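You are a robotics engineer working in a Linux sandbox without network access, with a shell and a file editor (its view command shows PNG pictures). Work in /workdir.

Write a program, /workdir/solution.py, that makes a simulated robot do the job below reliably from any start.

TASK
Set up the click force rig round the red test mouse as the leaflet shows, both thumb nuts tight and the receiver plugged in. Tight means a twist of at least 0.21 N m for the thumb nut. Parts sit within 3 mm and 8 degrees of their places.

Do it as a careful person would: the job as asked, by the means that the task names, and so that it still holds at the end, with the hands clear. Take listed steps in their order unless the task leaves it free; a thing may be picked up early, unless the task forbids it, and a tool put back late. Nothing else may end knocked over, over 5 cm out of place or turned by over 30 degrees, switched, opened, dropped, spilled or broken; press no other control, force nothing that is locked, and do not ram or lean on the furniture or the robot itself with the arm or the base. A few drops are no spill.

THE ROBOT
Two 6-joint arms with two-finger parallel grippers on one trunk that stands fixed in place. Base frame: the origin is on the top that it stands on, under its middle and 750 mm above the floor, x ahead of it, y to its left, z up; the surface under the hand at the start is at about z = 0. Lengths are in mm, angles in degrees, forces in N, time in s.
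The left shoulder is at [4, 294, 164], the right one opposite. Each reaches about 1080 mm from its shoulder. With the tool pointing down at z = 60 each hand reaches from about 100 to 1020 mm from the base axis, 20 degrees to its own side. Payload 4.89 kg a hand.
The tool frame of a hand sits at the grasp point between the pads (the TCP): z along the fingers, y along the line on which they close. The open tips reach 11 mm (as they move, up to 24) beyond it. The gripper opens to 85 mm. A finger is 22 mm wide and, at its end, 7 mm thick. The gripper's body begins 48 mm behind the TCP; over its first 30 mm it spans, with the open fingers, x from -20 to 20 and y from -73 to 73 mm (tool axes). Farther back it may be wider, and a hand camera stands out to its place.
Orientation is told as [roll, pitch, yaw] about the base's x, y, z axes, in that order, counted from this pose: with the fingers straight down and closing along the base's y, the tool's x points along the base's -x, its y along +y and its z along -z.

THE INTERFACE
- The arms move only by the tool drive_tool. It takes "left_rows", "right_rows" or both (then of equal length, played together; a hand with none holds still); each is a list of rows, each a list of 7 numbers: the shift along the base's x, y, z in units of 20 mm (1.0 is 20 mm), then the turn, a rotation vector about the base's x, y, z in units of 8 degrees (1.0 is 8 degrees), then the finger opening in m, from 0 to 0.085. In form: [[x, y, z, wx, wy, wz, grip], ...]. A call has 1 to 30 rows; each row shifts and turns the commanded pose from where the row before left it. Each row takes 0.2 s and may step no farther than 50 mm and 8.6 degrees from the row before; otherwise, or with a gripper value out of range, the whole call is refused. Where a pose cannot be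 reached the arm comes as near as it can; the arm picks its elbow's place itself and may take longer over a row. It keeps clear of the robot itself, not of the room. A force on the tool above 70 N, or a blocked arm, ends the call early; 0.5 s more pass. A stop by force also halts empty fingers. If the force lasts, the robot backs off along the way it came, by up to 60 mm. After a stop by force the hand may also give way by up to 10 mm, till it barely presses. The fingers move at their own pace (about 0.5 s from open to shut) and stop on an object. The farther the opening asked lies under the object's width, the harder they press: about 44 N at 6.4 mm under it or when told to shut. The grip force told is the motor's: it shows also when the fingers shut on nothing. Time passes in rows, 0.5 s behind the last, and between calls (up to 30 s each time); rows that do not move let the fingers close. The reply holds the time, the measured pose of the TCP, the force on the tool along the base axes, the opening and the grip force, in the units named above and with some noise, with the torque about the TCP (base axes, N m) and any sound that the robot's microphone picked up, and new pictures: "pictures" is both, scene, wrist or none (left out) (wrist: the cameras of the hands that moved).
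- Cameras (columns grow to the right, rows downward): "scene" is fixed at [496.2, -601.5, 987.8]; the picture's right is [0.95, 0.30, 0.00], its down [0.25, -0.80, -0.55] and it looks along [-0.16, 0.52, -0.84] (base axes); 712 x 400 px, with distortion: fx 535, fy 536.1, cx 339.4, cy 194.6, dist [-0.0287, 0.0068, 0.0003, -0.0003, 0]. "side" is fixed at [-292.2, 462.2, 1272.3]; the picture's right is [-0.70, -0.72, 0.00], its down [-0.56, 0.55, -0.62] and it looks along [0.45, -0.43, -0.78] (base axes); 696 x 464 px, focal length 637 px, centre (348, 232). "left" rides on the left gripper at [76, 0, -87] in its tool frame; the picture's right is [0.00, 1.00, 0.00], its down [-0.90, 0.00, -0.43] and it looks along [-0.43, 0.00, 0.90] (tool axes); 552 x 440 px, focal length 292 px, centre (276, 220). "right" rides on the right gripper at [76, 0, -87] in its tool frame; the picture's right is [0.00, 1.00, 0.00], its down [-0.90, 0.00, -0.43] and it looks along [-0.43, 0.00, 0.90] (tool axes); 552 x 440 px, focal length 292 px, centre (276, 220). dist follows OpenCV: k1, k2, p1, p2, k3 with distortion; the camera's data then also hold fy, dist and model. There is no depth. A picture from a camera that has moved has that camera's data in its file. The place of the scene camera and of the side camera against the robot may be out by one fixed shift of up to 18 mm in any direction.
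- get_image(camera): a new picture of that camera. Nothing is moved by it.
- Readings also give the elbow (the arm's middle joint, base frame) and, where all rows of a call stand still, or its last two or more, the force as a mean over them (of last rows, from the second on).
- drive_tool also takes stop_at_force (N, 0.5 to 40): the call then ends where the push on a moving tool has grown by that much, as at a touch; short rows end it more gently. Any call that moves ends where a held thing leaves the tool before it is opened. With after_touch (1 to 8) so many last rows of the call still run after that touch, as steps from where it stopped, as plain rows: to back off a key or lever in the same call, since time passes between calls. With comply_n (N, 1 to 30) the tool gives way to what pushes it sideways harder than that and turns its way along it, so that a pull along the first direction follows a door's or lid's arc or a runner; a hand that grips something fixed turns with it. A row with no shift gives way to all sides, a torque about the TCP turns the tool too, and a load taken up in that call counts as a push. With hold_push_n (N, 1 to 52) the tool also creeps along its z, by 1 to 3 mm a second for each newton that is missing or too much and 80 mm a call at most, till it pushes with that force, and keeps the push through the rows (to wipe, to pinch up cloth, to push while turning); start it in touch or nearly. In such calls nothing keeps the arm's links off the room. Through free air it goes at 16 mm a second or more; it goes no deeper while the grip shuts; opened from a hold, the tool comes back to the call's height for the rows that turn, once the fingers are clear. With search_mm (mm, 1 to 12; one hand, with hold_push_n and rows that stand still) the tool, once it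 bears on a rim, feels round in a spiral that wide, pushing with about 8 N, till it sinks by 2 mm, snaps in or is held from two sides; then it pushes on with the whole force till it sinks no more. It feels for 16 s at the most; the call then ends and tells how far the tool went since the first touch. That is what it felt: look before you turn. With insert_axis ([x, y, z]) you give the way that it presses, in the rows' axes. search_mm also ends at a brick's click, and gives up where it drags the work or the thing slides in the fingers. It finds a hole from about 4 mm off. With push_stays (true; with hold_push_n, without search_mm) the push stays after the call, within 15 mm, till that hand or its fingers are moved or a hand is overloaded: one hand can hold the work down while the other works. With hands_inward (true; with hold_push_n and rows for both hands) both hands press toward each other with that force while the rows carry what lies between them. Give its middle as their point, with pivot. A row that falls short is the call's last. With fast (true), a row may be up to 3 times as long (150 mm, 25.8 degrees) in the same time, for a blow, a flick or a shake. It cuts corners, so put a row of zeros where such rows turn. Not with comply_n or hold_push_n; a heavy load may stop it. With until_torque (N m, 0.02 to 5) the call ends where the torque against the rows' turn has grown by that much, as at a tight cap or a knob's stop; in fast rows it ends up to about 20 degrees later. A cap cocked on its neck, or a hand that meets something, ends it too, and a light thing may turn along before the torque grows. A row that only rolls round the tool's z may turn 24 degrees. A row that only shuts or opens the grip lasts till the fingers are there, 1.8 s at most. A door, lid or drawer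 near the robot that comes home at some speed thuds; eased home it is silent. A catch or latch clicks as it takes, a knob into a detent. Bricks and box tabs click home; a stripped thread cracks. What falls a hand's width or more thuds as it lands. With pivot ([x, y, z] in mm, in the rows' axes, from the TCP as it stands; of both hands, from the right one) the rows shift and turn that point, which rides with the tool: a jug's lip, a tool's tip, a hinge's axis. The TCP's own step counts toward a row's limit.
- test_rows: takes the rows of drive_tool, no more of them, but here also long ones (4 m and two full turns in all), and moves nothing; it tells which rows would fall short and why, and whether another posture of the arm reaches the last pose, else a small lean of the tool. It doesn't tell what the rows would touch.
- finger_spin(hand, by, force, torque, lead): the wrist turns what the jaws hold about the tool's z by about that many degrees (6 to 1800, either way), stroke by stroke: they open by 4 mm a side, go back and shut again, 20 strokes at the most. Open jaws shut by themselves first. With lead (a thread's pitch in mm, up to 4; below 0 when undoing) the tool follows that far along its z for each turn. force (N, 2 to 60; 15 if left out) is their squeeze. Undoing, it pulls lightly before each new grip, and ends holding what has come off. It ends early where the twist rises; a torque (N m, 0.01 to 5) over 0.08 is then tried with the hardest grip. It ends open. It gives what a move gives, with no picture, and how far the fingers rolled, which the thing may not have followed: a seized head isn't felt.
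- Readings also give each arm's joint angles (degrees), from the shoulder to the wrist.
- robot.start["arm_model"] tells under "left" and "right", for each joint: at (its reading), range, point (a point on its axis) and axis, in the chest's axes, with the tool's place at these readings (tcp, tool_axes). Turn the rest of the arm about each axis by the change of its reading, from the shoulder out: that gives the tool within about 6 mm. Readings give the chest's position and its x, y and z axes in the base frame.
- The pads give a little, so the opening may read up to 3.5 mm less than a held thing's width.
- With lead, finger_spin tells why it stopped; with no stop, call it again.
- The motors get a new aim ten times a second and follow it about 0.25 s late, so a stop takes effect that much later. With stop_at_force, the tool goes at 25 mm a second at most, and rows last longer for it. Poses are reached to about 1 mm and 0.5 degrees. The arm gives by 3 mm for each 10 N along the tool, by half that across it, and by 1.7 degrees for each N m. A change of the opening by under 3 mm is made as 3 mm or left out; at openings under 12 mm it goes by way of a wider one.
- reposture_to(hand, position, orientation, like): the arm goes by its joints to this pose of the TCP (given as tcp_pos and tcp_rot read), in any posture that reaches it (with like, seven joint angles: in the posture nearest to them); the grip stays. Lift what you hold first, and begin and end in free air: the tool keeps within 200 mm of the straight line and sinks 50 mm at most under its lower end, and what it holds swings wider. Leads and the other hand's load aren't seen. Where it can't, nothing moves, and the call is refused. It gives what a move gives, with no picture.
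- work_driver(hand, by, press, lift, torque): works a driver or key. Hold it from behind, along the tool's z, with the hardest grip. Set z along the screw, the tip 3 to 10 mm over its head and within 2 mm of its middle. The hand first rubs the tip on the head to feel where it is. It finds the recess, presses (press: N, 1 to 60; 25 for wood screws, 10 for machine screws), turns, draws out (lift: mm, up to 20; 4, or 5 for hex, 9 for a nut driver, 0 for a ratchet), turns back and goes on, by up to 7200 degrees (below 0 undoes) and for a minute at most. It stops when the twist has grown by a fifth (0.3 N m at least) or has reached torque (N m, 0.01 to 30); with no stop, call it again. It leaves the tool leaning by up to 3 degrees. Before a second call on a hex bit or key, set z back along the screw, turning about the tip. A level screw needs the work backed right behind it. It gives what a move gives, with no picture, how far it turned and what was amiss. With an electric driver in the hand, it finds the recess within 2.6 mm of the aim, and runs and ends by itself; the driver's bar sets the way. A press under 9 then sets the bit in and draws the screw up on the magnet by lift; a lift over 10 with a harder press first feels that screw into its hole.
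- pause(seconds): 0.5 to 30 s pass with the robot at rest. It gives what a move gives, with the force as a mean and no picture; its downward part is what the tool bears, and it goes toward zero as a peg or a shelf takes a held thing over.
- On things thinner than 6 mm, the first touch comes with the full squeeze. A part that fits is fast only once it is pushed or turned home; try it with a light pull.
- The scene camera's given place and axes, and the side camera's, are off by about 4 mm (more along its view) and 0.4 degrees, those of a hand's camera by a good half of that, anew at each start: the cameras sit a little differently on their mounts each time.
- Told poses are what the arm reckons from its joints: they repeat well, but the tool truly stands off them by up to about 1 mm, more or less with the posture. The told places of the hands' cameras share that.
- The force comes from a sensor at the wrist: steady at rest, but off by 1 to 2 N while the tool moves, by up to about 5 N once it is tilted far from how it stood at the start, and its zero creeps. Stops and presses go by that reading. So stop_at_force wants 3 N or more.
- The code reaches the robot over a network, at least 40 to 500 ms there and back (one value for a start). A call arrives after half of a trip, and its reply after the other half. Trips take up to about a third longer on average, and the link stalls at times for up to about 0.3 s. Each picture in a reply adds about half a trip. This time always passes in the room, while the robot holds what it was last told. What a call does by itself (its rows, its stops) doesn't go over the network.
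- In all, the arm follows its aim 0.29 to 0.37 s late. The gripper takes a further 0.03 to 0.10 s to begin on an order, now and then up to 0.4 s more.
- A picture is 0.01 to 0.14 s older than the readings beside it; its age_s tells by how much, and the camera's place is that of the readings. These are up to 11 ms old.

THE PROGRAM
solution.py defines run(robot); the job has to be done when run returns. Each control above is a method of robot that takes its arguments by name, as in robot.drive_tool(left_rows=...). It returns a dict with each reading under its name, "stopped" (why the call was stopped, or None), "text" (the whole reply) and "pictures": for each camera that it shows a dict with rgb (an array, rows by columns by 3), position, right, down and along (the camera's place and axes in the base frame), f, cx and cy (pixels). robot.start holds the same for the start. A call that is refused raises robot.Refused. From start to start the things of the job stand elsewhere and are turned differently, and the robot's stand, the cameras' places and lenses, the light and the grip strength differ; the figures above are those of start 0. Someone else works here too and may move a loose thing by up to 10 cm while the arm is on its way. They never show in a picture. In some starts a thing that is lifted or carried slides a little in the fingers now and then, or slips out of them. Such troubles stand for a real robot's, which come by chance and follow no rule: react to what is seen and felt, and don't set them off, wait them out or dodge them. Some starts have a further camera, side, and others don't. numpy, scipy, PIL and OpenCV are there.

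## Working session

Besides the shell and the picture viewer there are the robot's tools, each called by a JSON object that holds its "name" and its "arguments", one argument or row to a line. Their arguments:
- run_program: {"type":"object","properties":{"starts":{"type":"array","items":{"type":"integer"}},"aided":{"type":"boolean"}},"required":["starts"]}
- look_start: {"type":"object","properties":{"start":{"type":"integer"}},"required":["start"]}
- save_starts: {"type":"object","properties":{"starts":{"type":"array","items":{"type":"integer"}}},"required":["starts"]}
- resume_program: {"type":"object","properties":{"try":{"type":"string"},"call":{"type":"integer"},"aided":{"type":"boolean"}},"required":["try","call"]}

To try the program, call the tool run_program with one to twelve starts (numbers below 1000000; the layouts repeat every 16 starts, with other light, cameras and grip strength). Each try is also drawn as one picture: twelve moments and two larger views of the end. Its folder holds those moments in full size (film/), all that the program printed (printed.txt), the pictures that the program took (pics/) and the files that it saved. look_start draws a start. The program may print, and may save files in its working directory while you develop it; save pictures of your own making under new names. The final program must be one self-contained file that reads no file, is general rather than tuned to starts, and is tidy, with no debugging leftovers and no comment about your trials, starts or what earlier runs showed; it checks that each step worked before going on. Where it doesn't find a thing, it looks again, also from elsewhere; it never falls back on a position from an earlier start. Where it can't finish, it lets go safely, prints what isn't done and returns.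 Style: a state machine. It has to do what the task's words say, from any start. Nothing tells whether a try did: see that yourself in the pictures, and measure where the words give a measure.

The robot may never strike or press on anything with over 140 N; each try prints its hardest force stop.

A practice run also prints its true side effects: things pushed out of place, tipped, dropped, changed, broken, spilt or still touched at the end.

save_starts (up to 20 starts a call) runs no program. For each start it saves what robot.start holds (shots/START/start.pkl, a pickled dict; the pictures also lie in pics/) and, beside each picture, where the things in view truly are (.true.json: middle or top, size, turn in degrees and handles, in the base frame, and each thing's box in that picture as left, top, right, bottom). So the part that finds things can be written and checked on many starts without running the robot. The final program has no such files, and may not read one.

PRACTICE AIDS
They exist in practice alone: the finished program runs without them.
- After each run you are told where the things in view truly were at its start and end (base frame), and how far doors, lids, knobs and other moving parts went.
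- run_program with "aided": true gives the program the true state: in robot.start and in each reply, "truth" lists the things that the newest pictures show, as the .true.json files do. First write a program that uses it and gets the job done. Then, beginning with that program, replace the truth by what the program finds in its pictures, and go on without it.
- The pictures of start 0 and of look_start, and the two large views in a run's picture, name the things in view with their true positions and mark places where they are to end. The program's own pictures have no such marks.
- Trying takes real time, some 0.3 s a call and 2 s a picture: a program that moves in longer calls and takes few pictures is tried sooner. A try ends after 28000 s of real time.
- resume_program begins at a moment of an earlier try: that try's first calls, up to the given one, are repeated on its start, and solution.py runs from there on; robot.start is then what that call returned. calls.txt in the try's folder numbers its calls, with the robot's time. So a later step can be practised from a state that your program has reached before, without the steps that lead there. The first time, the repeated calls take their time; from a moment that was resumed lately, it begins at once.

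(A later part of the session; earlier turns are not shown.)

```bash
cd /workdir && cat src/70_job.py
```

```text
# ---------------------------------------------------------------------------- the job

def tool_for(hand, goal):
    """The tool pose, turned as little as may be, that brings the hand's load to the goal."""
    held, part = hand.aim @ hand.grip, PARTS[hand.load.kind]
    tilt = np.cross(held[:3, 2], goal[:3, 2])
    held = turn(unit(tilt), np.degrees(np.arctan2(np.linalg.norm(tilt), held[:3, 2] @ goal[:3, 2]))) @ held
    if part.symmetry:
        held = held @ turn(Z, wrapped(rotation_between(held, goal) @ goal[:3, 2], part.symmetry))
    held[:3, 3] = goal[:3, 3]
    return held @ inverse(hand.grip)


class Job:
    """A state machine: each state is a method that returns the next state, or None at the end."""
    PATIENCE = 14  # setbacks at one step before the job is given up

    def __init__(self, robot):
        self.robot, self.scene, self.steps = robot, Scene(), leaflet_steps()
        self.arms = Arms(robot, self.scene)
        self.step, self.plan, self.hand = self.steps[0], None, self.arms.hands[0]
        self.rig = None  # the rig's pose in the latest close views
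        self.mouth = self.goal = None  # the poses at which the part in hand enters its place, and ends in it
        self.stray = None  # a part that was found not quite in its place
        self.last_seen = None
        self.surveyed = False

    def run(self):
        state = self.survey
        while state:
            note(self, state.__name__)  # DEV
            try:
                following = state()
            except (Trouble, self.robot.Refused) as trouble:
                print(f"{self.step.name}: {trouble}")
                note(self, 'TROUBLE', trouble)  # DEV
                self.step.failures += 1
                following = {self.give_up: self.finish, self.finish: None}.get(state, self.recover)
            exhausted = self.step.failures >= self.PATIENCE and state not in (self.give_up, self.finish)
            state = self.give_up if exhausted else following
        undone = [step.name for step in self.steps if not step.part]
        print("Not done: " + ", ".join(undone) if undone else "The rig is set up.")

    @property
    def seat(self):
        return self.scene.fittings["plate"].pose @ self.step.seat

    def planner(self, thing):
        return Planner(self.scene, self.arms.hands, thing)

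    def reopen(self, step):
        self.scene.built.remove(step.part)
        step.part, step.failures, step.fastened = None, step.failures + 2, step.fastened and not step.delicate

    # ------------------------------------------------------------------------ finding the parts

    def survey(self):
        """Finds the plate and the leaflet, calibrates the hands' cameras on the plate, and lists the loose parts."""
        hands, fittings = self.arms.hands, self.scene.fittings
        for hand in hands:
            hand.move(raised(hand.aim, max(340 - hand.aim[2, 3], 0)))
        self.arms.rest_both()
        views = {hand: self.arms.look_round(hand, self.step.failures) for hand in hands}
        both = sum(views.values(), [])
        plate, leaflet = find_by_holes("plate", PIN_HOLES, PLATE_TOP, both), find_leaflet(both)
        if not (plate and leaflet):
            raise Trouble(f"the {'leaflet' if plate else 'base plate'} is not in sight")
        fittings.update(plate=plate, leaflet=leaflet)
        for hand in hands[::-1]:
            views[hand] += self.arms.calibrate(hand)
            views[hand] += self.arms.look_from(hand, [tool_pose(apply(leaflet.pose, (50, 280 * hand.outward, 240)), 0, 10)])
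            for view in views[hand]:
                view.place(hand.camera.mount_error)
                view.mask_robot()
        both = sum(views.values(), [])
        fittings["leaflet"] = find_leaflet(both) or leaflet
        self.scene.update(both)
        self.surveyed, self.last_seen = True, plate.centre
        note(self, ' '.join(f'{t.kind[:4]}{t.score:.2f}' for t in sorted(self.scene.things, key=lambda t: t.kind)))  # DEV
        return self.choose

    def choose(self):
        """Takes up the leaflet's next open step, and picks a part and a plan for it."""
        open_steps = [step for step in self.steps if not step.part]
        if not open_steps:
            return self.inspect
        self.step = open_steps[0]
        if self.step.touched:
            return self.verify
        for thing in sorted(self.scene.loose_of(self.step.kind), key=lambda thing: thing.failures / 4 - thing.score):
            self.plan, self.last_seen = self.planner(thing).plan(self.seat), thing.centre
            if self.plan:
                return self.approach
        return self.search

    def search(self):
        """Looks for a part: where one was last seen, then from high over the bench, then closely all over it."""
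        known, attempt = self.scene.loose_of(self.step.kind), self.step.failures
        spots = sorted(np.mgrid[40:640:140, -560:561:160, 0:1].reshape(3, -1).T,
                       key=lambda spot: np.linalg.norm(spot - self.last_seen))
        looks = itertools.chain((self.arms.look_at(self.last_seen, 170, 40 * attempt + turned) for turned in (-90, 90)),
                                (self.arms.look_round(hand, attempt) for hand in (self.hand, self.hand.other)),
                                (self.arms.look_at(spot, 150, 40 * attempt) for spot in spots))
        self.step.failures += 0.5
        for views in looks:
            self.scene.update(views)
            if any(all(distance(thing.pose, old.pose) > 8 for old in known) for thing in self.scene.loose_of(self.step.kind)):
                return self.choose
        self.step.failures += 4
        self.step.touched = True
        return self.choose

    # ------------------------------------------------------------------------ taking and carrying

    def approach(self):
        """Brings the hand over the part, and makes sure from there that the plan still fits."""
        views = []
        for _ in range(3):
            plan = self.plan
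            note(self, ' plan', plan.hand.side, plan.thing.centre, plan.pick.pose[:3, 3], plan.grip[:3, 3], plan.seats, plan.cost, plan.pick.opening)  # DEV
            self.come_over()
            views.append(self.hand.look())
            self.scene.update(views)
            thing = self.scene.nearest(plan.thing, 15)
            if thing is None:
                raise Trouble("the part is no longer where it was seen")
            again = self.planner(thing).plan(self.seat)
            if again is None:
                raise Trouble("there is no room to take the part")
            note(self, ' seen', thing.centre - plan.thing.centre, thing.score, thing.tilt)  # DEV
            self.plan = again
            if again.hand is plan.hand and np.linalg.norm(rotation_between(plan.pick.pose, again.pick.pose)) < 20:
                return self.grasp
        self.come_over()
        return self.grasp

    def come_over(self):
        plan = self.plan
        self.hand, self.last_seen = plan.hand, plan.thing.centre
        self.hand.opening = plan.pick.opening
        poses = raised(plan.pick.pose, Planner.HOVER), plan.pick.pose
        if not (self.arms.reach(self.hand, *poses, plan.put.pose) or self.arms.reach(self.hand, *poses)):
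            self.hand.unreachable.append(plan.pick.pose)
            raise Trouble("no clear way leads to the part")

    def take_hold(self):
        plan, hand = self.plan, self.hand
        thing, hand.opening = plan.thing, plan.pick.opening
        thing.failures += 1
        hand.settle(raised(plan.pick.pose, Planner.HOVER - 12))
        if hand.feel(plan.pick.pose, 8, step=4):
            raise Trouble("the fingers met something on their way down")
        hand.set_fingers(plan.hold.width - 9)
        note(self, ' shut', hand.gap, plan.hold.width, hand.pose[:3, 3] - plan.pick.pose[:3, 3], hand.force, hand.reply[hand.side + '_finger_force'])  # DEV
        if not plan.hold.fills(hand.gap):
            raise Trouble("the fingers did not close on the part")
        view = hand.look()
        thing.pose = view.tool @ plan.grip
        thing.pose[2, 3] = (plan.pick.pose @ plan.grip)[2, 3]
        free = sliding(unit(np.cross(view.tool[:3, 1], Z))) + (turning(thing, Z) if thing.shape.radius > 30 else [])
        found = fit(thing, [view], free, 2, self.scene.things)
        hand.load, hand.grip = thing, inverse(view.tool) @ (found if found.edges > 25 else thing).pose
        self.scene.loose.remove(thing)
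        note(self, ' grip', hand.grip[:3, 3] - plan.grip[:3, 3], found.score, found.edges)  # DEV

    def grasp(self):
        self.take_hold()
        if not self.plan.hold.bears:
            return self.drag
        self.hand.move(raised(self.hand.aim, Planner.HOVER), step=12)
        return self.carry

    def drag(self):
        """Slides the part over the bench, as far toward its freer place as it goes without force."""
        self.hand.feel(raised(self.plan.put.pose, 1), 8, 4)
        self.goal = self.hand.load.pose
        self.goal = upright(self.goal[:3, 3] * (1, 1, 0), heading(self.goal[:3, 0]))
        return self.release

    def carry(self):
        plan, hand = self.plan, self.hand
        self.goal = plan.put.pose @ plan.grip
        height = max(self.step.depth + 18, 56 - self.goal[2, 3]) if plan.seats else Planner.HOVER
        if not self.arms.reach(hand, raised(plan.put.pose, height), plan.put.pose):
            hand.unreachable.append(plan.put.pose)
            raise Trouble("no clear way leads to the part's place")
        return self.align

    def align(self):
        """Looks from just over the part's place at how the part lies in the hand, and where exactly it has to go."""
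        hand, step = self.hand, self.step
        views = self.arms.look_twice(hand)
        if not self.plan.hold.fills(hand.gap):
            raise Trouble("the part is no longer in the hand")
        before, hand.grip = hand.grip, grip_in(hand, views)
        if np.abs(apply(hand.grip - before, hand.load.shape.points)).max() > 3:
            raise Trouble("the part has slid in the fingers")
        for view in views:
            view.clear[view.silhouette([Thing(hand.load.kind, view.tool @ hand.grip)], margin=3)] = 0
        if not self.plan.seats:
            self.scene.update(views)
            return self.set_down
        rig = self.rig = rig_in(self.scene, views)
        self.goal = rig @ step.seat
        self.mouth = raised(self.goal, step.depth)
        if step.guide:
            ideal = rig @ step.guide.seat
            guide = part_on(ideal, step.guide, self.scene, views)
            if guide is None or (step.guide.delicate and guide.tilt > 8):
                self.plan.tries += 1
                if self.plan.tries >= 2:
                    self.reopen(step.guide)
                raise Trouble(f"the {step.guide.name} does not show in its place")
            others = [thing for thing in self.scene.things if thing is not step.guide.part]
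            found = fit(guide, views, sliding(X, Y, Z), 0, others, within=(self.mouth[:3, 3], 32))
            self.mouth[:3, 3] = apply(found.pose @ inverse(ideal), self.mouth[:3, 3])
            note(self, ' guide', self.mouth[:3, 3] - raised(self.goal, step.depth)[:3, 3], found.pose[:3, 3] - ideal[:3, 3], found.score, found.edges)  # DEV
            self.goal = raised(self.mouth, -step.depth)
        if step.delicate:
            self.goal = rig @ step.leaning()
        return self.enter

    # ------------------------------------------------------------------------ putting in place

    def set_down(self):
        hand = self.hand
        home = tool_for(hand, self.goal)
        hand.settle(raised(home, 45))
        if hand.feel(raised(home, 8), 6, 4):
            hand.unreachable.append(self.plan.put.pose)
            raise Trouble("something is in the way on the bench")
        hand.feel(raised(home, -3), 3.5, 0.7)
        note(self, ' down', hand.pose[:3, 3] - home[:3, 3], hand.force)  # DEV
        return self.release

    def enter(self):
        """Starts the part into its hole or onto its post; a plunger is too easily pushed over to feel round on."""
        hand, step = self.hand, self.step
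        mouth, step.touched = tool_for(hand, self.mouth), True
        self.plan.tries += 1
        entered, ahead = min(4.0, (step.depth - step.short) / 2), unit(np.cross(mouth[:3, 1], Z))
        for offset in (0, 1.2, -1.2, 2.4, -2.4) if step.delicate else (0,):
            entry = shift(offset * ahead) @ mouth
            hand.move(raised(entry, 14))
            hand.settle(raised(entry, 4))
            caught = hand.feel(raised(entry, -6), 3 if step.delicate else 5, 0.6 if step.delicate else 1.0)
            note(self, ' in', caught, hand.pose[:3, 3] - mouth[:3, 3], hand.force)  # DEV
            if not caught or hand.pose[2, 3] < mouth[2, 3] - entered:
                return self.lower
        if not step.delicate:
            hand.press(6)
            note(self, ' search', hand.pose[:3, 3] - mouth[:3, 3], hand.force, said(hand))  # DEV
            if hand.pose[2, 3] < mouth[2, 3] - entered:
                self.goal = shift((hand.pose - mouth)[:3, 3] * (1, 1, 0)) @ self.goal
                return self.lower
        raise Trouble("the part does not go in")

    def lower(self):
        hand, step = self.hand, self.step
        home = tool_for(hand, raised(self.goal, step.short))
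        caught = hand.pose[2, 3] > home[2, 3] + 6 and hand.feel(raised(home, 3), 5, 2.5)
        if not caught and hand.pose[2, 3] > home[2, 3] + 0.5:
            hand.feel(raised(home, 0 if step.delicate else -3), 3.5, 0.7)
        note(self, ' down', caught, hand.pose[:3, 3] - home[:3, 3], hand.force)  # DEV
        if hand.pose[2, 3] > home[2, 3] + 1.8 and not (step.delicate or step.kind == "receiver"):
            hand.press(6)
            note(self, ' press', hand.pose[:3, 3] - home[:3, 3], hand.force, said(hand))  # DEV
        return {"receiver": self.plug_in, "bridge": self.set_back, "nut": self.tighten,
                "weight": self.balance}.get(step.kind, self.release)

    def plug_in(self):
        """Pushes the receiver home; it is fast if it snaps in, or else if it withstands a light pull."""
        hand = self.hand
        hand.press(28)
        note(self, ' plug', hand.pose[:3, 3] - tool_for(hand, self.goal)[:3, 3], hand.force, said(hand))  # DEV
        if "snap" not in hand.heard:
            if not hand.feel(raised(hand.aim, 5), 3, 0.3):
                raise Trouble("the receiver does not catch in its socket")
            hand.press(28)
        self.step.fastened = True
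        return self.release

    def set_back(self):
        """Draws the bridge back against its posts, which makes up for the forward lean of the weights."""
        hand = self.hand
        hand.feel(shift(-2.5 * self.rig[:3, 0]) @ hand.aim, 4, 0.5)
        note(self, ' back', hand.pose[:3, 3] - tool_for(hand, self.goal)[:3, 3], hand.force, said(hand))  # DEV
        return self.release

    def tighten(self):
        hand = self.hand
        hand.load = None
        for _ in range(5):
            stopped = hand.spin(by=1440, force=20, torque=NUT_TORQUE, lead=THREAD_PITCH)
            note(self, ' spin', hand.pose[:3, 3], hand.gap, said(hand))  # DEV
            if stopped:
                break
        if "rose to the torque" not in stopped:
            raise Trouble("the nut did not come tight")
        self.step.fastened = True
        return self.release

    def balance(self):
        """A weighted plunger is top-heavy, and slides off the sloping button unless it leans a little downhill."""
        hand, step = self.hand, self.step
        for degrees in (2.0, 1.0):
            hand.settle(tool_for(hand, raised(self.rig @ step.leaning(degrees), step.short)))
            note(self, ' lean', hand.load.centre - apply(self.rig @ step.seat, (0, 0, 9)), hand.force)  # DEV
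        return self.release

    def release(self):
        hand, plan = self.hand, self.plan
        hand.load = None
        hand.set_fingers(max(plan.put.opening, hand.opening))
        hand.move(raised(hand.aim, Planner.HOVER), step=12)
        if plan.seats:
            return self.true_up if self.step.kind == "plunger" else self.verify
        self.scene.loose.append(Thing(plan.thing.kind, self.goal))
        self.scene.update([hand.look()])
        self.step.failures += 0.5
        return self.choose

    def true_up(self):
        """Stands the plunger up in its loose guide, by pinching it across the button's slope and then along it."""
        step, hand, width = self.step, self.hand, PARTS["plunger"].holds[0].width
        height, aside = COLLAR_TOP + 4 + tip_reach(width), 3 + 3 * any(other.part for other in self.steps[-2:])
        pinches = [step.leaning() @ tool_pose(height * Z, step.side * yaw) for yaw in (45, 135, 225, 315)]
        pinches = np.array([pose @ shift(aside * step.side * np.sign(pose[1, 0]) * X) for pose in pinches])
        costs = self.planner(Thing(step.kind, self.seat)).arm_costs(hand, self.rig @ pinches, width)
        hand.opening = width + 16
        for index in min(itertools.product((0, 2), (1, 3)), key=lambda pair: costs[list(pair)].sum()):
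            if not self.arms.reach(hand, raised(self.rig @ pinches[index], 40)):
                raise Trouble("no clear way leads to the plunger")
            pose = rig_in(self.scene, [hand.look()]) @ pinches[index]
            hand.settle(raised(pose, 26))
            if hand.feel(pose, 4, 3):
                raise Trouble("the fingers met something on their way down")
            hand.trim(pose, height * Z)
            hand.pinch(width - 4)
            note(self, ' pinch', hand.gap, apply(inverse(pose) @ hand.pose, (0, 0, height)), hand.force)  # DEV
            hand.pinch(width + 16)
            hand.move(raised(hand.aim, 40), step=10)
        step.fastened = True
        return self.verify

    # ------------------------------------------------------------------------ checking

    def verify(self):
        """Looks at the step's seat: the part is in place, or it needs another touch, or it is not there."""
        step, spot = self.step, apply(self.seat, SHAPES[self.step.kind].centre)
        sightings, hand, needed = [], self.hand, 2 if step.kind == "weight" else 1
        for turned in (-80, 80, 0) if step.kind == "weight" else (0, 70, -70):
            if turned or np.linalg.norm(hand.aim[:3, 3] - spot - Planner.HOVER * Z) > 50:
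                hand = self.arms.hover(spot, tool_pose((10, 0, 85)), turned + 40 * np.sin(step.failures)) or hand
            views = self.arms.look_twice(hand)
            self.rig = rig_in(self.scene, views)
            self.goal = self.rig @ step.seat
            part = part_on(self.goal, step, self.scene, views)
            if part:
                sightings.append(inverse(self.rig) @ part.pose)
                part.pose = self.rig @ mean_pose(sightings[-needed:])
                if len(sightings) >= needed and sits(part, self.goal) and (step.fastened or step.kind not in NEED_FASTENING):
                    step.part = Thing(step.kind, self.seat)
                    self.scene.build(step.part)
                    return self.choose
            if len(sightings) > 1:
                break
        if sightings:
            self.stray = Thing(step.kind, self.rig @ mean_pose(sightings[-needed:]))
            step.failures += 1
            return self.take_off if step.kind == "weight" else self.adjust
        step.touched = False
        self.scene.update(views)
        return self.choose

    def adjust(self):
        """Takes hold again of a part that is on its seat, but not home, not straight or not fast."""
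        step, part = self.step, self.stray
        if step.kind != "plunger":
            part.pose = shift(part.centre - apply(self.goal, part.shape.centre)) @ self.goal
        elif part.tilt < 6 and (part.pose - self.goal)[2, 3] < 4:
            return self.true_up
        self.scene.forget_at(part)
        plan = self.planner(part).plan_to_seat(self.goal)
        if plan is None:
            raise Trouble("there is no room to set the part right")
        self.plan, hand = plan, plan.hand
        self.scene.loose.append(part)
        self.come_over()
        self.take_hold()
        if step.delicate:
            self.goal = self.rig @ step.leaning()
            hand.feel(shift(6 * part.pose[:3, 2]) @ hand.aim, 5, 0.7)
        hand.feel(raised(tool_for(hand, self.goal), max((part.pose - self.goal)[2, 3], 0)), 5, 0.7)
        return self.lower

    def take_off(self):
        """Takes a weight that leans too far off again, so that its plunger can be stood up anew."""
        step, weight, hold = self.step, self.stray, PARTS["weight"].holds[0]
        tools = np.array([weight.pose @ tool_pose((0, 2 * step.side, 5 + tip_reach(hold.width)), yaw) for yaw in (90, -90)])
        costs = {(hand, index): cost for hand in self.arms.hands
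                 for index, cost in enumerate(self.planner(weight).arm_costs(hand, tools, hold.width))}
        hand, index = min(costs, key=costs.get)
        grip, pick = inverse(tools[index]) @ weight.pose, Stance(tools[index], hold.width + 14, 0)
        self.plan = Plan(hand, weight, hold, grip, pick, replace(pick, pose=self.seat @ inverse(grip)), True, 0)
        self.come_over()
        pose = rig_in(self.scene, [hand.look()]) @ inverse(self.rig) @ pick.pose
        hand.settle(pose @ shift(-26 * Z))
        if hand.feel(pose, 4, 3):
            raise Trouble("the fingers met something on their way down")
        hand.pinch(hold.width - 9)
        note(self, ' pinch', hand.side, hand.gap, hand.force)  # DEV
        if hand.feel(pose @ shift(-32 * Z), 5, 1.5) or not hold.fills(hand.gap):
            raise Trouble("the weight does not come off")
        hand.load, hand.grip, step.touched = weight, grip, False
        self.reopen(step.guide)
        hand.move(raised(hand.aim, 25))
        self.plan = self.planner(weight).replan(self.plan, None) or self.plan
        return self.give_up if self.plan.seats else self.carry

    def inspect(self):
        """Looks over the finished rig from both sides, and takes up again any step whose part is out of place."""
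        plate, sitting = self.scene.fittings["plate"], set()
        for turned in (-90, 0, 90):
            hand = self.arms.hover(plate.centre, tool_pose((10, 0, 125)), turned)
            views = self.arms.look_twice(hand or self.hand)
            rig = rig_in(self.scene, views)
            for step in set(self.steps) - sitting:
                part = step.kind in ON_SHOW and part_on(rig @ step.seat, step, self.scene, views)
                if step.kind not in ON_SHOW or (part and sits(part, rig @ step.seat)):
                    sitting.add(step)
            if len(sitting) == len(self.steps):
                return self.finish
        for step in set(self.steps) - sitting:
            self.reopen(step)
        return self.choose

    # ------------------------------------------------------------------------ setbacks and the end

    def recover(self):
        """Backs straight up; a part still in the hand gets a new plan, by way of the bench after two vain tries."""
        hand, plan, step = self.hand, self.plan, self.step
        reply = self.robot.pause(seconds=1.5)
        for each in self.arms.hands:
            each.read(reply)
        if not self.surveyed:
            return self.survey
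        if hand.load and plan.hold.fills(hand.gap):
            clear = self.seat[2, 3] + step.depth + 18 if distance(hand.load.pose, self.seat) < 100 else 0
            lift = max(clear, 56) - lowest(hand.load.pose[None], hand.load.shape.boxes)[0]
            if not hand.feel(raised(hand.aim, max(lift, 1)), 15, 4):
                if plan.tries >= 2 and step.kind == "receiver":
                    step.seat = step.seat @ turn(Z, 180)
                again = self.planner(hand.load).replan(plan, self.seat if plan.seats and plan.tries < 2 else None)
                self.plan = again or plan
                return self.carry if again else self.give_up
        if hand.load:
            self.last_seen, hand.load = hand.pose[:3, 3], None
            step.touched |= np.linalg.norm((hand.pose - self.seat)[:2, 3]) < 60
        if plan:
            hand.set_fingers(max(plan.hold.width + 7, hand.gap + 4, hand.opening))
        for each in self.arms.hands:
            if Space(self.scene).travel_room(each, [each.aim])[2:4].min() < -2:
                each.feel(raised(each.aim, Planner.HOVER), 15, 5)
        self.scene.update([hand.look()])
        return self.choose

    def give_up(self):
        """Lowers what the hand still holds till it bears on something, and lets go."""
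        hand = self.hand
        if hand.load:
            plan = self.planner(hand.load).replan(self.plan, None)
            if plan:
                self.arms.reach(hand, raised(plan.put.pose, Planner.HOVER))
            hand.feel(raised(hand.aim, -hand.aim[2, 3]), 4, 2)
            hand.load = None
            hand.set_fingers(hand.gap + 10)
        if hand.aim[2, 3] < 150:
            hand.feel(raised(hand.aim, Planner.HOVER), 15, 5)
        return self.finish

    def finish(self):
        self.arms.rest_both()
```

```bash
cd /workdir && cat src/10_geometry.py src/20_body.py src/30_shapes.py
```

```text
"""Sets up the click force rig round the red test mouse, in the order of its leaflet.

Lengths are in mm, angles in degrees, forces in N. A pose is a 4 x 4 matrix in the base frame.
"""
import copy
import functools
import itertools
from dataclasses import dataclass, field, replace

import cv2
import numpy as np
from scipy.ndimage import value_indices
from scipy.optimize import least_squares
from scipy.sparse.csgraph import dijkstra
from scipy.spatial import ConvexHull, cKDTree
from scipy.spatial.transform import Rotation

# ---------------------------------------------------------------------------- geometry

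X, Y, Z = np.eye(3)


class Trouble(Exception):
    """A step did not work out as planned."""


def shift(*vector):
    pose = np.eye(4)
    pose[:3, 3] = np.ravel(vector)
    return pose


def turn(axis, degrees=1.0):
    """The rotation about the axis by its length times the degrees."""
    pose = np.eye(4)
    pose[:3, :3] = cv2.Rodrigues(np.radians(degrees) * np.asarray(axis, float))[0]
    return pose


def apply(pose, points):
    return np.asarray(points, float) @ pose[:3, :3].T + pose[:3, 3]


def inverse(pose):
    return np.linalg.inv(pose)


def unit(vectors):
    return vectors / (np.linalg.norm(vectors, axis=-1, keepdims=True) + 1e-12)


def heading(vector):
    return float(np.degrees(np.arctan2(vector[1], vector[0])))


def wrapped(degrees, period=360.0):
    return (degrees + period / 2) % period - period / 2


def rotation_between(start, end):
    """The rotation vector, in degrees and base axes, that turns one pose into the other."""
    return Rotation.from_matrix(end[:3, :3] @ start[:3, :3].T).as_rotvec(degrees=True)


def mean_pose(poses):
    mean = np.mean(poses, axis=0)
    mean[:3, :3] = Rotation.from_matrix(np.array(poses)[:, :3, :3]).mean().as_matrix()
    return mean


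def distance(first, second):
    return float(np.linalg.norm(first[:3, 3] - second[:3, 3]))


def raised(pose, height):
    return shift(0, 0, height) @ pose


def upright(point, yaw=0.0):
    return shift(point) @ turn(Z, yaw)


def tool_pose(point, yaw=0.0, lean=0.0):
    """The tool pointing down; a positive lean raises its camera's side."""
    return upright(point, yaw) @ turn(Y, 180.0 + lean)


def box_corners(low, high):
    return np.array(list(itertools.product(*zip(low, high))), float)


def circle(radius, z=0.0, centre=(0.0, 0.0), count=32):
    angles = np.arange(count) * 2 * np.pi / count
    return np.c_[centre[0] + radius * np.cos(angles), centre[1] + radius * np.sin(angles), np.full(count, z)]


def rectangle(half_x, half_y, z, centre=(0.0, 0.0)):
    return np.array([[centre[0] + a * half_x, centre[1] + b * half_y, z]
                     for a, b in ((1, 1), (-1, 1), (-1, -1), (1, -1))], float)


# ---------------------------------------------------------------------------- the robot's body

CAMERA_MOUNT = shift(75.7, 0, -87.3) @ turn(Y, -25.55) @ turn(Z, 90)
WIDE_OPEN = 85.0
FOOT_RADIUS = 85.0  # of the flange that an arm stands on


def tip_reach(gap):
    """How far the finger tips, which swing on links, reach beyond the TCP."""
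    return float(np.sqrt(57.15 ** 2 - (gap / 2 - 5.6) ** 2)) - 32.75


def hand_boxes(gap):
    """The hand as boxes in the tool frame; the first two are the pads."""
    tip, half = tip_reach(gap), gap / 2
    finger = [(11, half, half + 7.5, tip - 38, tip),
              (8, half, half + 14, tip - 38, tip - 8),
              (13.5, half, half + 22, tip - 56, tip - 38),
              (13.5, half, max(half + 31, 44), -58, tip - 45),
              (20, min(half, 22), half + 16, -60, tip - 58),
              (14, 0, max(half + 31, 66), -98, -56)]
    boxes = []
    for half_x, inner, outer, back, front in finger:
        boxes += [[(-half_x, inner, back), (half_x, outer, front)], [(-half_x, -outer, back), (half_x, -inner, front)]]
    boxes += [[(-32, -42, -85), (32, 42, -56)], [(-40, -42, -150), (40, 42, -80)],
              [(-64, -17, -118), (-30, 17, -64)], [(30, -17, -128), (104, 17, -80)]]
    return np.array(boxes, float)


def beads(start, end, radius, count):
    """Balls (x, y, z, radius) in a row, for a batch of poses."""
    share = np.linspace(0, 1, count)[:, None]
    centres = start[..., None, :] * (1 - share) + end[..., None, :] * share
    return np.concatenate([centres, np.full(centres.shape[:-1] + (1,), float(radius))], axis=-1)


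def ball_gap(first, second):
    """The least gap between two sets of balls, for each pose of the batch."""
    a, b = first[..., :3], np.swapaxes(second[..., :3], -1, -2)
    apart = np.sqrt(np.abs((a * a).sum(-1, keepdims=True) + (b * b).sum(-2, keepdims=True) - 2 * a @ b))
    return (apart - first[..., :, None, 3] - second[..., None, :, 3]).min(axis=(-1, -2))


MAST_POLE = beads(np.array([-15.0, 0.0, 110.0]), np.array([-140.0, 0.0, 760.0]), 24, 22)


class Linkage:
    """An arm's kinematics in its working posture, elbow up and wrist ahead."""
    UPPER, FORE, SIDESTEP, WRIST, TOOL = 425.0, 392.0, 134.0, 100.0, 242.0

    def __init__(self, model, chest):
        self.foot = np.add(chest, model["point"][0])
        self.sense = float(np.sign(model["axis"][0][2]))
        self.limits = np.delete(np.array(model["range"]), 2, axis=0)

    def easy_yaw(self, point):
        """The yaw of a tool pointing down at this point that leaves the last joint in the middle of its range."""
        flat = (point - self.foot)[:2]
        return heading(flat) - self.sense * np.degrees(np.arcsin(min(self.SIDESTEP / np.linalg.norm(flat), 1.0)))

    def solve(self, poses, gap):
        """Joint angles and the balls that fill each limb, for a batch of tool poses."""
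        tcp, across, closing, along = (poses[:, :3, k] for k in (3, 0, 1, 2))
        knuckle = tcp - self.TOOL * along
        flat = knuckle - self.foot
        radius = np.maximum(np.hypot(flat[:, 0], flat[:, 1]), self.SIDESTEP)
        swing = np.arctan2(flat[:, 1], flat[:, 0]) - self.sense * np.arcsin(self.SIDESTEP / radius)
        ahead = np.c_[np.cos(swing), np.sin(swing), 0 * swing]
        aside = self.sense * np.cross(Z, ahead)
        wrist_axis = self.sense * unit(np.cross(along, aside))
        wrist = knuckle - self.WRIST * wrist_axis
        out, up = ((wrist - self.foot) * ahead).sum(1), wrist[:, 2] - self.foot[2]
        cosine = (out ** 2 + up ** 2 - self.UPPER ** 2 - self.FORE ** 2) / (2 * self.UPPER * self.FORE)
        bend = np.arccos(np.clip(cosine, -1, 1))
        lift = np.arctan2(out, up) - np.arctan2(self.FORE * np.sin(bend), self.UPPER + self.FORE * np.cos(bend))
        nod = lift + bend + np.arctan2(wrist_axis[:, 2], (wrist_axis * ahead).sum(1))
        cant = np.arccos(np.clip((along * aside).sum(1), -1, 1))
        roll = self.sense * np.arctan2((wrist_axis * closing).sum(1), -(wrist_axis * across).sum(1))
        joints = np.degrees(np.c_[self.sense * swing, lift, bend, nod, cant, roll])

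        foot = self.foot + 0 * tcp
        elbow = foot + self.UPPER * (np.sin(lift)[:, None] * ahead + np.cos(lift)[:, None] * Z)
        spread = (gap / 2 + 8) * closing
        limbs = {
            "shoulder": [beads(foot - 130 * Z, foot + 20 * Z, 62, 5), beads(foot + 40 * aside, foot + 158 * aside, 60, 4)],
            "upper": [beads(foot + 138 * aside, elbow + 138 * aside, 50, 11),
                      beads(elbow + 27 * aside, elbow + 147 * aside, 56, 3)],
            "fore": [beads(elbow + 7 * aside, wrist - 127 * aside, 40, 11)],
            "wrist": [beads(wrist - 147 * aside, wrist, 40, 5), beads(wrist - 10 * wrist_axis, knuckle, 40, 4),
                      beads(knuckle - 20 * along, knuckle + 80 * along, 40, 4)],
            "hand": [beads(tcp - 140 * along, tcp - 90 * along, 42, 3),
                     beads(tcp - 105 * along + 84 * across, tcp - 90 * along - 46 * across, 26, 2),
                     beads(tcp - 72 * along - 46 * closing, tcp - 72 * along + 46 * closing, 26, 2),
                     beads(tcp - 32 * along + spread + 8 * closing, tcp + 10 * along + spread, 15, 3),
                     beads(tcp - 32 * along - spread - 8 * closing, tcp + 10 * along - spread, 15, 3)],
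        }
        return joints, {name: np.concatenate(rows, axis=1) for name, rows in limbs.items()}


# ---------------------------------------------------------------------------- shapes of the things

# For each paint, the direction in RGB in which it stands out from what lies round it.
CONTRAST = {
    "white": (0.33, 0.33, 0.33), "steel": (0.33, 0.33, 0.33), "cream": (1.5, 1.5, -2.0), "black": (-0.33, -0.33, -0.33),
    "slate": (-0.9, -0.3, 0.4), "hole": (-0.33, -0.33, -0.33), "red": (0.6, -0.4, -0.2),
    "orange": (0.5, 0.0, -0.5), "brass": (0.4, 0.2, -0.6), "blue": (-0.6, 0.0, 0.5), "wheel": (-0.6, 0.4, 0.2),
}


class Piece:
    """A convex solid in one paint; one with no paint only hides and obstructs."""

    def __init__(self, paint, points):
        hull = ConvexHull(points)
        self.paint, self.points = paint, np.asarray(points, float)[hull.vertices]
        self.planes = np.unique(hull.equations.round(4), axis=0)
        self.centre = (self.points.min(0) + self.points.max(0)) / 2
        self.radius = np.linalg.norm(self.points - self.centre, axis=1).max()

    def entry(self, eye, points):
        """Where each ray from the eye enters the solid: 1 at its point, infinite for a miss."""
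        rays, entry = points - eye, np.full(len(points), np.inf)
        to_centre = self.centre - eye
        near = to_centre @ to_centre - (unit(rays) @ to_centre) ** 2 < self.radius ** 2
        if near.any():
            slope = rays[near] @ self.planes[:, :3].T
            share = -(self.planes[:, :3] @ eye + self.planes[:, 3]) / np.where(slope == 0, 1e-9, slope)
            enter, leave = np.where(slope < 0, share, 0).max(1), np.where(slope >= 0, share, np.inf).min(1)
            entry[near] = np.where(enter < leave, enter, np.inf)
        return entry

    def skin(self):
        """Points that cover the surface."""
        low, high = self.points.min(0), self.points.max(0)
        pitch = np.clip(self.radius / 12, 1.5, 6.0)
        ticks = [np.linspace(a, b, int((b - a) / pitch) + 2) for a, b in zip(low, high)]
        grid = np.stack(np.meshgrid(*ticks), axis=-1).reshape(-1, 3)
        heights = grid @ self.planes[:, :3].T + self.planes[:, 3]
        height, face = heights.max(1), heights.argmax(1)
        shell = (height < 0.01) & (height > -0.9 * pitch)
        return np.vstack([self.points[::3], (grid - height[:, None] * self.planes[face, :3])[shell]])


class Shape:
    """Convex pieces, and flat marks on them: each a paint, an outline and the way that it faces."""

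    def __init__(self, pieces, marks=()):
        self.pieces, self.marks = pieces, marks
        self.points = np.vstack([piece.points for piece in pieces])
        self.skin = np.vstack([piece.skin() for piece in pieces])
        self.centre = (self.points.min(0) + self.points.max(0)) / 2
        self.radius = np.linalg.norm(self.points - self.centre, axis=1).max()
        self.height = self.points[:, 2].max()
        self.boxes = np.array([[piece.points.min(0), piece.points.max(0)] for piece in pieces])


def lathed(paint, profile, centre=(0.0, 0.0)):
    return Piece(paint, np.vstack([circle(radius, z, centre) for z, radius in profile]))


def block(paint, half_x, half_y, bottom, top, centre=(0.0, 0.0)):
    return Piece(paint, np.vstack([rectangle(half_x, half_y, z, centre) for z in (bottom, top)]))


def hole(radius, z, centre=(0.0, 0.0)):
    return "hole", circle(radius, z, centre), Z


def bore(radius, top, centre=(0.0, 0.0)):
    return [hole(radius, top, centre), ("hole", circle(radius, 0.0, centre), -Z)]


def mouse_layers(layers):
    """Rounded outlines, each given by its height, rear, front and half width."""
    along, across = circle(1.0, count=48)[:, :2].T
    along, across = np.sign(along) * np.abs(along) ** 0.68, np.sign(across) * np.abs(across) ** 0.68
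    across *= 1 - 0.024 * along
    return np.vstack([np.c_[(front + rear + along * (front - rear)) / 2, across * half, np.full(48, z)]
                      for z, rear, front, half in layers])


# The rig's frame lies on the table under the middle of the plate, x toward the posts.
PLATE_TOP, POST_TOP, SOCKET_TOP = 14.0, 79.0, 32.0
PIN_HOLES = [(41.45, 26.42), (41.45, -26.42), (-47.8, 27.87), (-47.8, -27.87)]
POSTS = [(25.0, 78.0), (25.0, -78.0)]
GUIDES = [(25.0, 14.5), (25.0, -14.5)]
SOCKET = (-38.0, -78.0)
LETTERING = [rectangle(7, 45, PLATE_TOP, (-71, 25)), rectangle(7, 14, SOCKET_TOP, (-54, -78))]
BENCH_DEPTH = 205.0  # how far the bench is free behind the leaflet's lower edge
BUTTON_TOP = 40.0  # of the mouse, under a guide
COLLAR_TOP = 44.3  # over a plunger's tip
HOLDER_FLOOR = 9.0
RACK_TOP = 20.0
RACK_HOLES = [(x, y) for x in (24.0, -22.0) for y in (60.0, 20.0, -20.0, -60.0)]

SHAPES = {
    "plate": Shape([block("slate", 80, 110, 0, PLATE_TOP), block("black", 18, 23, PLATE_TOP, SOCKET_TOP, (-43, -78))]
                   + [lathed(None, [(PLATE_TOP, 4), (66, 4)], at) for at in POSTS]
                   + [lathed("steel", [(66, 4), (76, 4), (POST_TOP, 3)], at) for at in POSTS]
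                   + [lathed("white", [(PLATE_TOP, 4), (PLATE_TOP + 0.4, 4)], at) for at in rectangle(70, 100, 0)],
                   [hole(4.2, PLATE_TOP, at) for at in PIN_HOLES]
                   + [("hole", rectangle(2.5, 6.25, SOCKET_TOP, SOCKET), Z)]),
    "rack": Shape([block("black", 45, 85, 0, RACK_TOP)],
                  [hole(radius, RACK_TOP, at) for at, radius in zip(RACK_HOLES, (6.25, 6.25, 3.2, 3.2) + (4.3,) * 4)]),
    "holder": Shape([block("black", 20, 25, 0, 20)]),
    "leaflet": Shape([Piece("white", apply(shift(0, 0, 4) @ turn(Y, -60.3), box_corners((0, -210, -3), (302, 210, 0)))),
                      Piece(None, apply(shift(0, 0, 4) @ turn(Y, -60.3), box_corners((0, -209, -9), (60, 209, -1)))),
                      Piece(None, np.vstack([rectangle(85, 100, 0, (95, 0)), rectangle(1, 100, 200, (125, 0))]))]),
    "mast": Shape([lathed(None, [(0, 47), (85, 47)]), block(None, 84, 30, 85, 109, (-4, 0))]),
    "pin": Shape([lathed("steel", [(0, 2.8), (1.2, 3.9), (9, 3.9)]), lathed("cream", [(9, 6), (23, 6), (28.5, 3.4)])]),
    "spacer": Shape([lathed("black", [(0, 10), (40, 10)])], bore(4.4, 40)),
    "nut": Shape([lathed("black", [(0, 8), (3.4, 8)]), lathed("orange", [(3.4, 14.7), (15, 14.7)])], bore(4.2, 15)),
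    "bush": Shape([lathed("white", [(0, 6), (11, 6)]), lathed("white", [(11, 9.5), (20, 9.5)])], bore(3.3, 20)),
    "weight": Shape([lathed("brass", [(0, 10.8), (18, 10.8)])], bore(3.3, 18)),
    "plunger": Shape([lathed("black", [(0, 1), (1.5, 2.1), (5.5, 3)]), lathed("steel", [(5.5, 2.7), (40.2, 2.7)]),
                      lathed("steel", [(40.2, 8.9), (COLLAR_TOP, 8.9)]),
                      lathed("steel", [(COLLAR_TOP, 2.6), (66, 2.6), (69, 1.4)])]),
    "spigot": Shape([lathed("white", [(COLLAR_TOP - 0.2, 8.7), (COLLAR_TOP, 8.7)]),  # a plunger's top, seen from above
                     lathed("steel", [(COLLAR_TOP, 2.7), (66, 2.7)]), lathed("white", [(66.5, 2.5), (69, 1.4)])]),
    "bridge": Shape([block("blue", 95, 16, 0, 12)],
                    [rim for x, radius in ((78, 4.8), (-78, 4.8), (14.5, 6.25), (-14.5, 6.25))
                     for rim in bore(radius, 12, (x, 0))]),
    "receiver": Shape([block("steel", 2.25, 6, 0, 12),
                       Piece("red", np.vstack([block(None, 3.3, 7.3, 12, 33).points, block(None, 3.9, 7.9, 12.6, 32.4).points]))]),
    "mouse": Shape([Piece(None, mouse_layers([(0, -48, 48, 26), (6, -49, 49, 27)])),
                    Piece("red", mouse_layers([(6, -50, 50, 27.7), (12, -50.3, 50.3, 28), (18, -49.5, 48.8, 28.3),
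                                               (24, -44.3, 38, 25.3), (29, -34.3, 18.6, 17), (32, -20, 0, 6)]))],
                   [("wheel", apply(shift(27.5, 0, 27.3) @ turn(Y, 14), rectangle(11.5, 4.5, 0)), Z)]),
}


@dataclass(eq=False)
class Hold:
    """A place where the pads can take a part, in the part's frame."""
    width: float
    band: tuple  # the stretch of the part's axis that should lie between the pads
    flat: float = 0.0  # half the length of the faces that the pads meet; 0 where the part is round
    closing: tuple = (0, 1, 0)
    floors: tuple = ()  # each a direction, and how far along it from the part's end the pads have to stay
    penalty: float = 0.0  # holds that have one serve only to move the part to a better place
    aside: tuple = (0, 0)  # where the pads' middle is, off the part's axis

    @property
    def bears(self):
        """Whether it is near enough to the part's middle to lift it by."""
        return abs(self.aside[0]) < 50

    def fills(self, gap):
        return -4.5 < gap - self.width < 2

    @property
    def face(self):
        return np.array([(self.aside[0] + x, self.aside[1], z)
                         for x in sorted({-self.flat, 0, self.flat}) for z in np.linspace(*self.band, 12)])


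@dataclass
class Part:
    """What there is to know about a kind of part, apart from its shape."""
    count: int
    paint: str
    tilts: tuple  # at which it can rest on a level surface
    holds: list
    sunk: float  # the height on it that the pads have to stay above when it is seated
    symmetry: float = 0.0  # the turn about its axis that leaves it the same; 0 for any
    reversible: bool = False  # the same upside down


def by_the_ends(length):
    return Hold(length, (length / 2,) * 2, flat=1.5, closing=(0, 0, 1), penalty=3.0)


PARTS = {
    "mouse": Part(1, "red", (0,), [Hold(56, (10, 20), 10, way) for way in (Y, -Y)], 4, symmetry=360),
    "bridge": Part(1, "blue", (0,), [Hold(32, (2, 12), 10, penalty=abs(x) / 30, aside=(x, 0)) for x in (0, 40, -40, 80, -80)],
                   1, symmetry=180, reversible=True),
    "receiver": Part(1, "red", (0, 90), [Hold(15.5, (17, 33), 3.5, way) for way in (Y, -Y)] + [by_the_ends(33)], 12,
                     symmetry=360),
    "nut": Part(2, "orange", (0, 180, 90), [Hold(29.5, (4, 15))], 2),
    "weight": Part(2, "brass", (0, 90), [Hold(22, (4, 18)), by_the_ends(18)], 0, reversible=True),
    "spacer": Part(2, "black", (0, 90), [Hold(20, (23, 40)), by_the_ends(40)], 0, reversible=True),
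    "pin": Part(4, "white", (0, 90), [Hold(12, (11, 23)), by_the_ends(28.5)], 10),
    "bush": Part(2, "white", (0, 180, 90, 70), [Hold(19, (11, 20)), by_the_ends(20)], 11),
    "plunger": Part(2, "white", (80.7,), [Hold(6, (46, 66), floors=((Z, 46.0),)),
                                          Hold(6, (18, 38), floors=((-Z, 30.5),), penalty=1.0)]
                    + [Hold(4.1, (42.2, 42.2), 1.5, Z, ((X, 13.0),), 4.0, (6.5, y)) for y in (0, 5, -5)], COLLAR_TOP),
}


@dataclass(eq=False)
class Thing:
    kind: str
    pose: np.ndarray
    score: float = 1.0
    sharpness: float = 0.0
    failures: int = 0

    @property
    def shape(self):
        return SHAPES[self.kind]

    @property
    def centre(self):
        return apply(self.pose, self.shape.centre)

    @property
    def tilt(self):
        return float(np.degrees(np.arccos(np.clip(self.pose[2, 2], -1, 1))))


def resting_pose(kind, attitude, yaw, spot):
    """The pose of a part that rests with its middle over the spot."""
    shape, pose = SHAPES[kind], turn(Z, yaw) @ attitude
    return shift(np.subtract(spot, (*apply(pose, shape.centre)[:2], apply(pose, shape.points)[:, 2].min()))) @ pose
```

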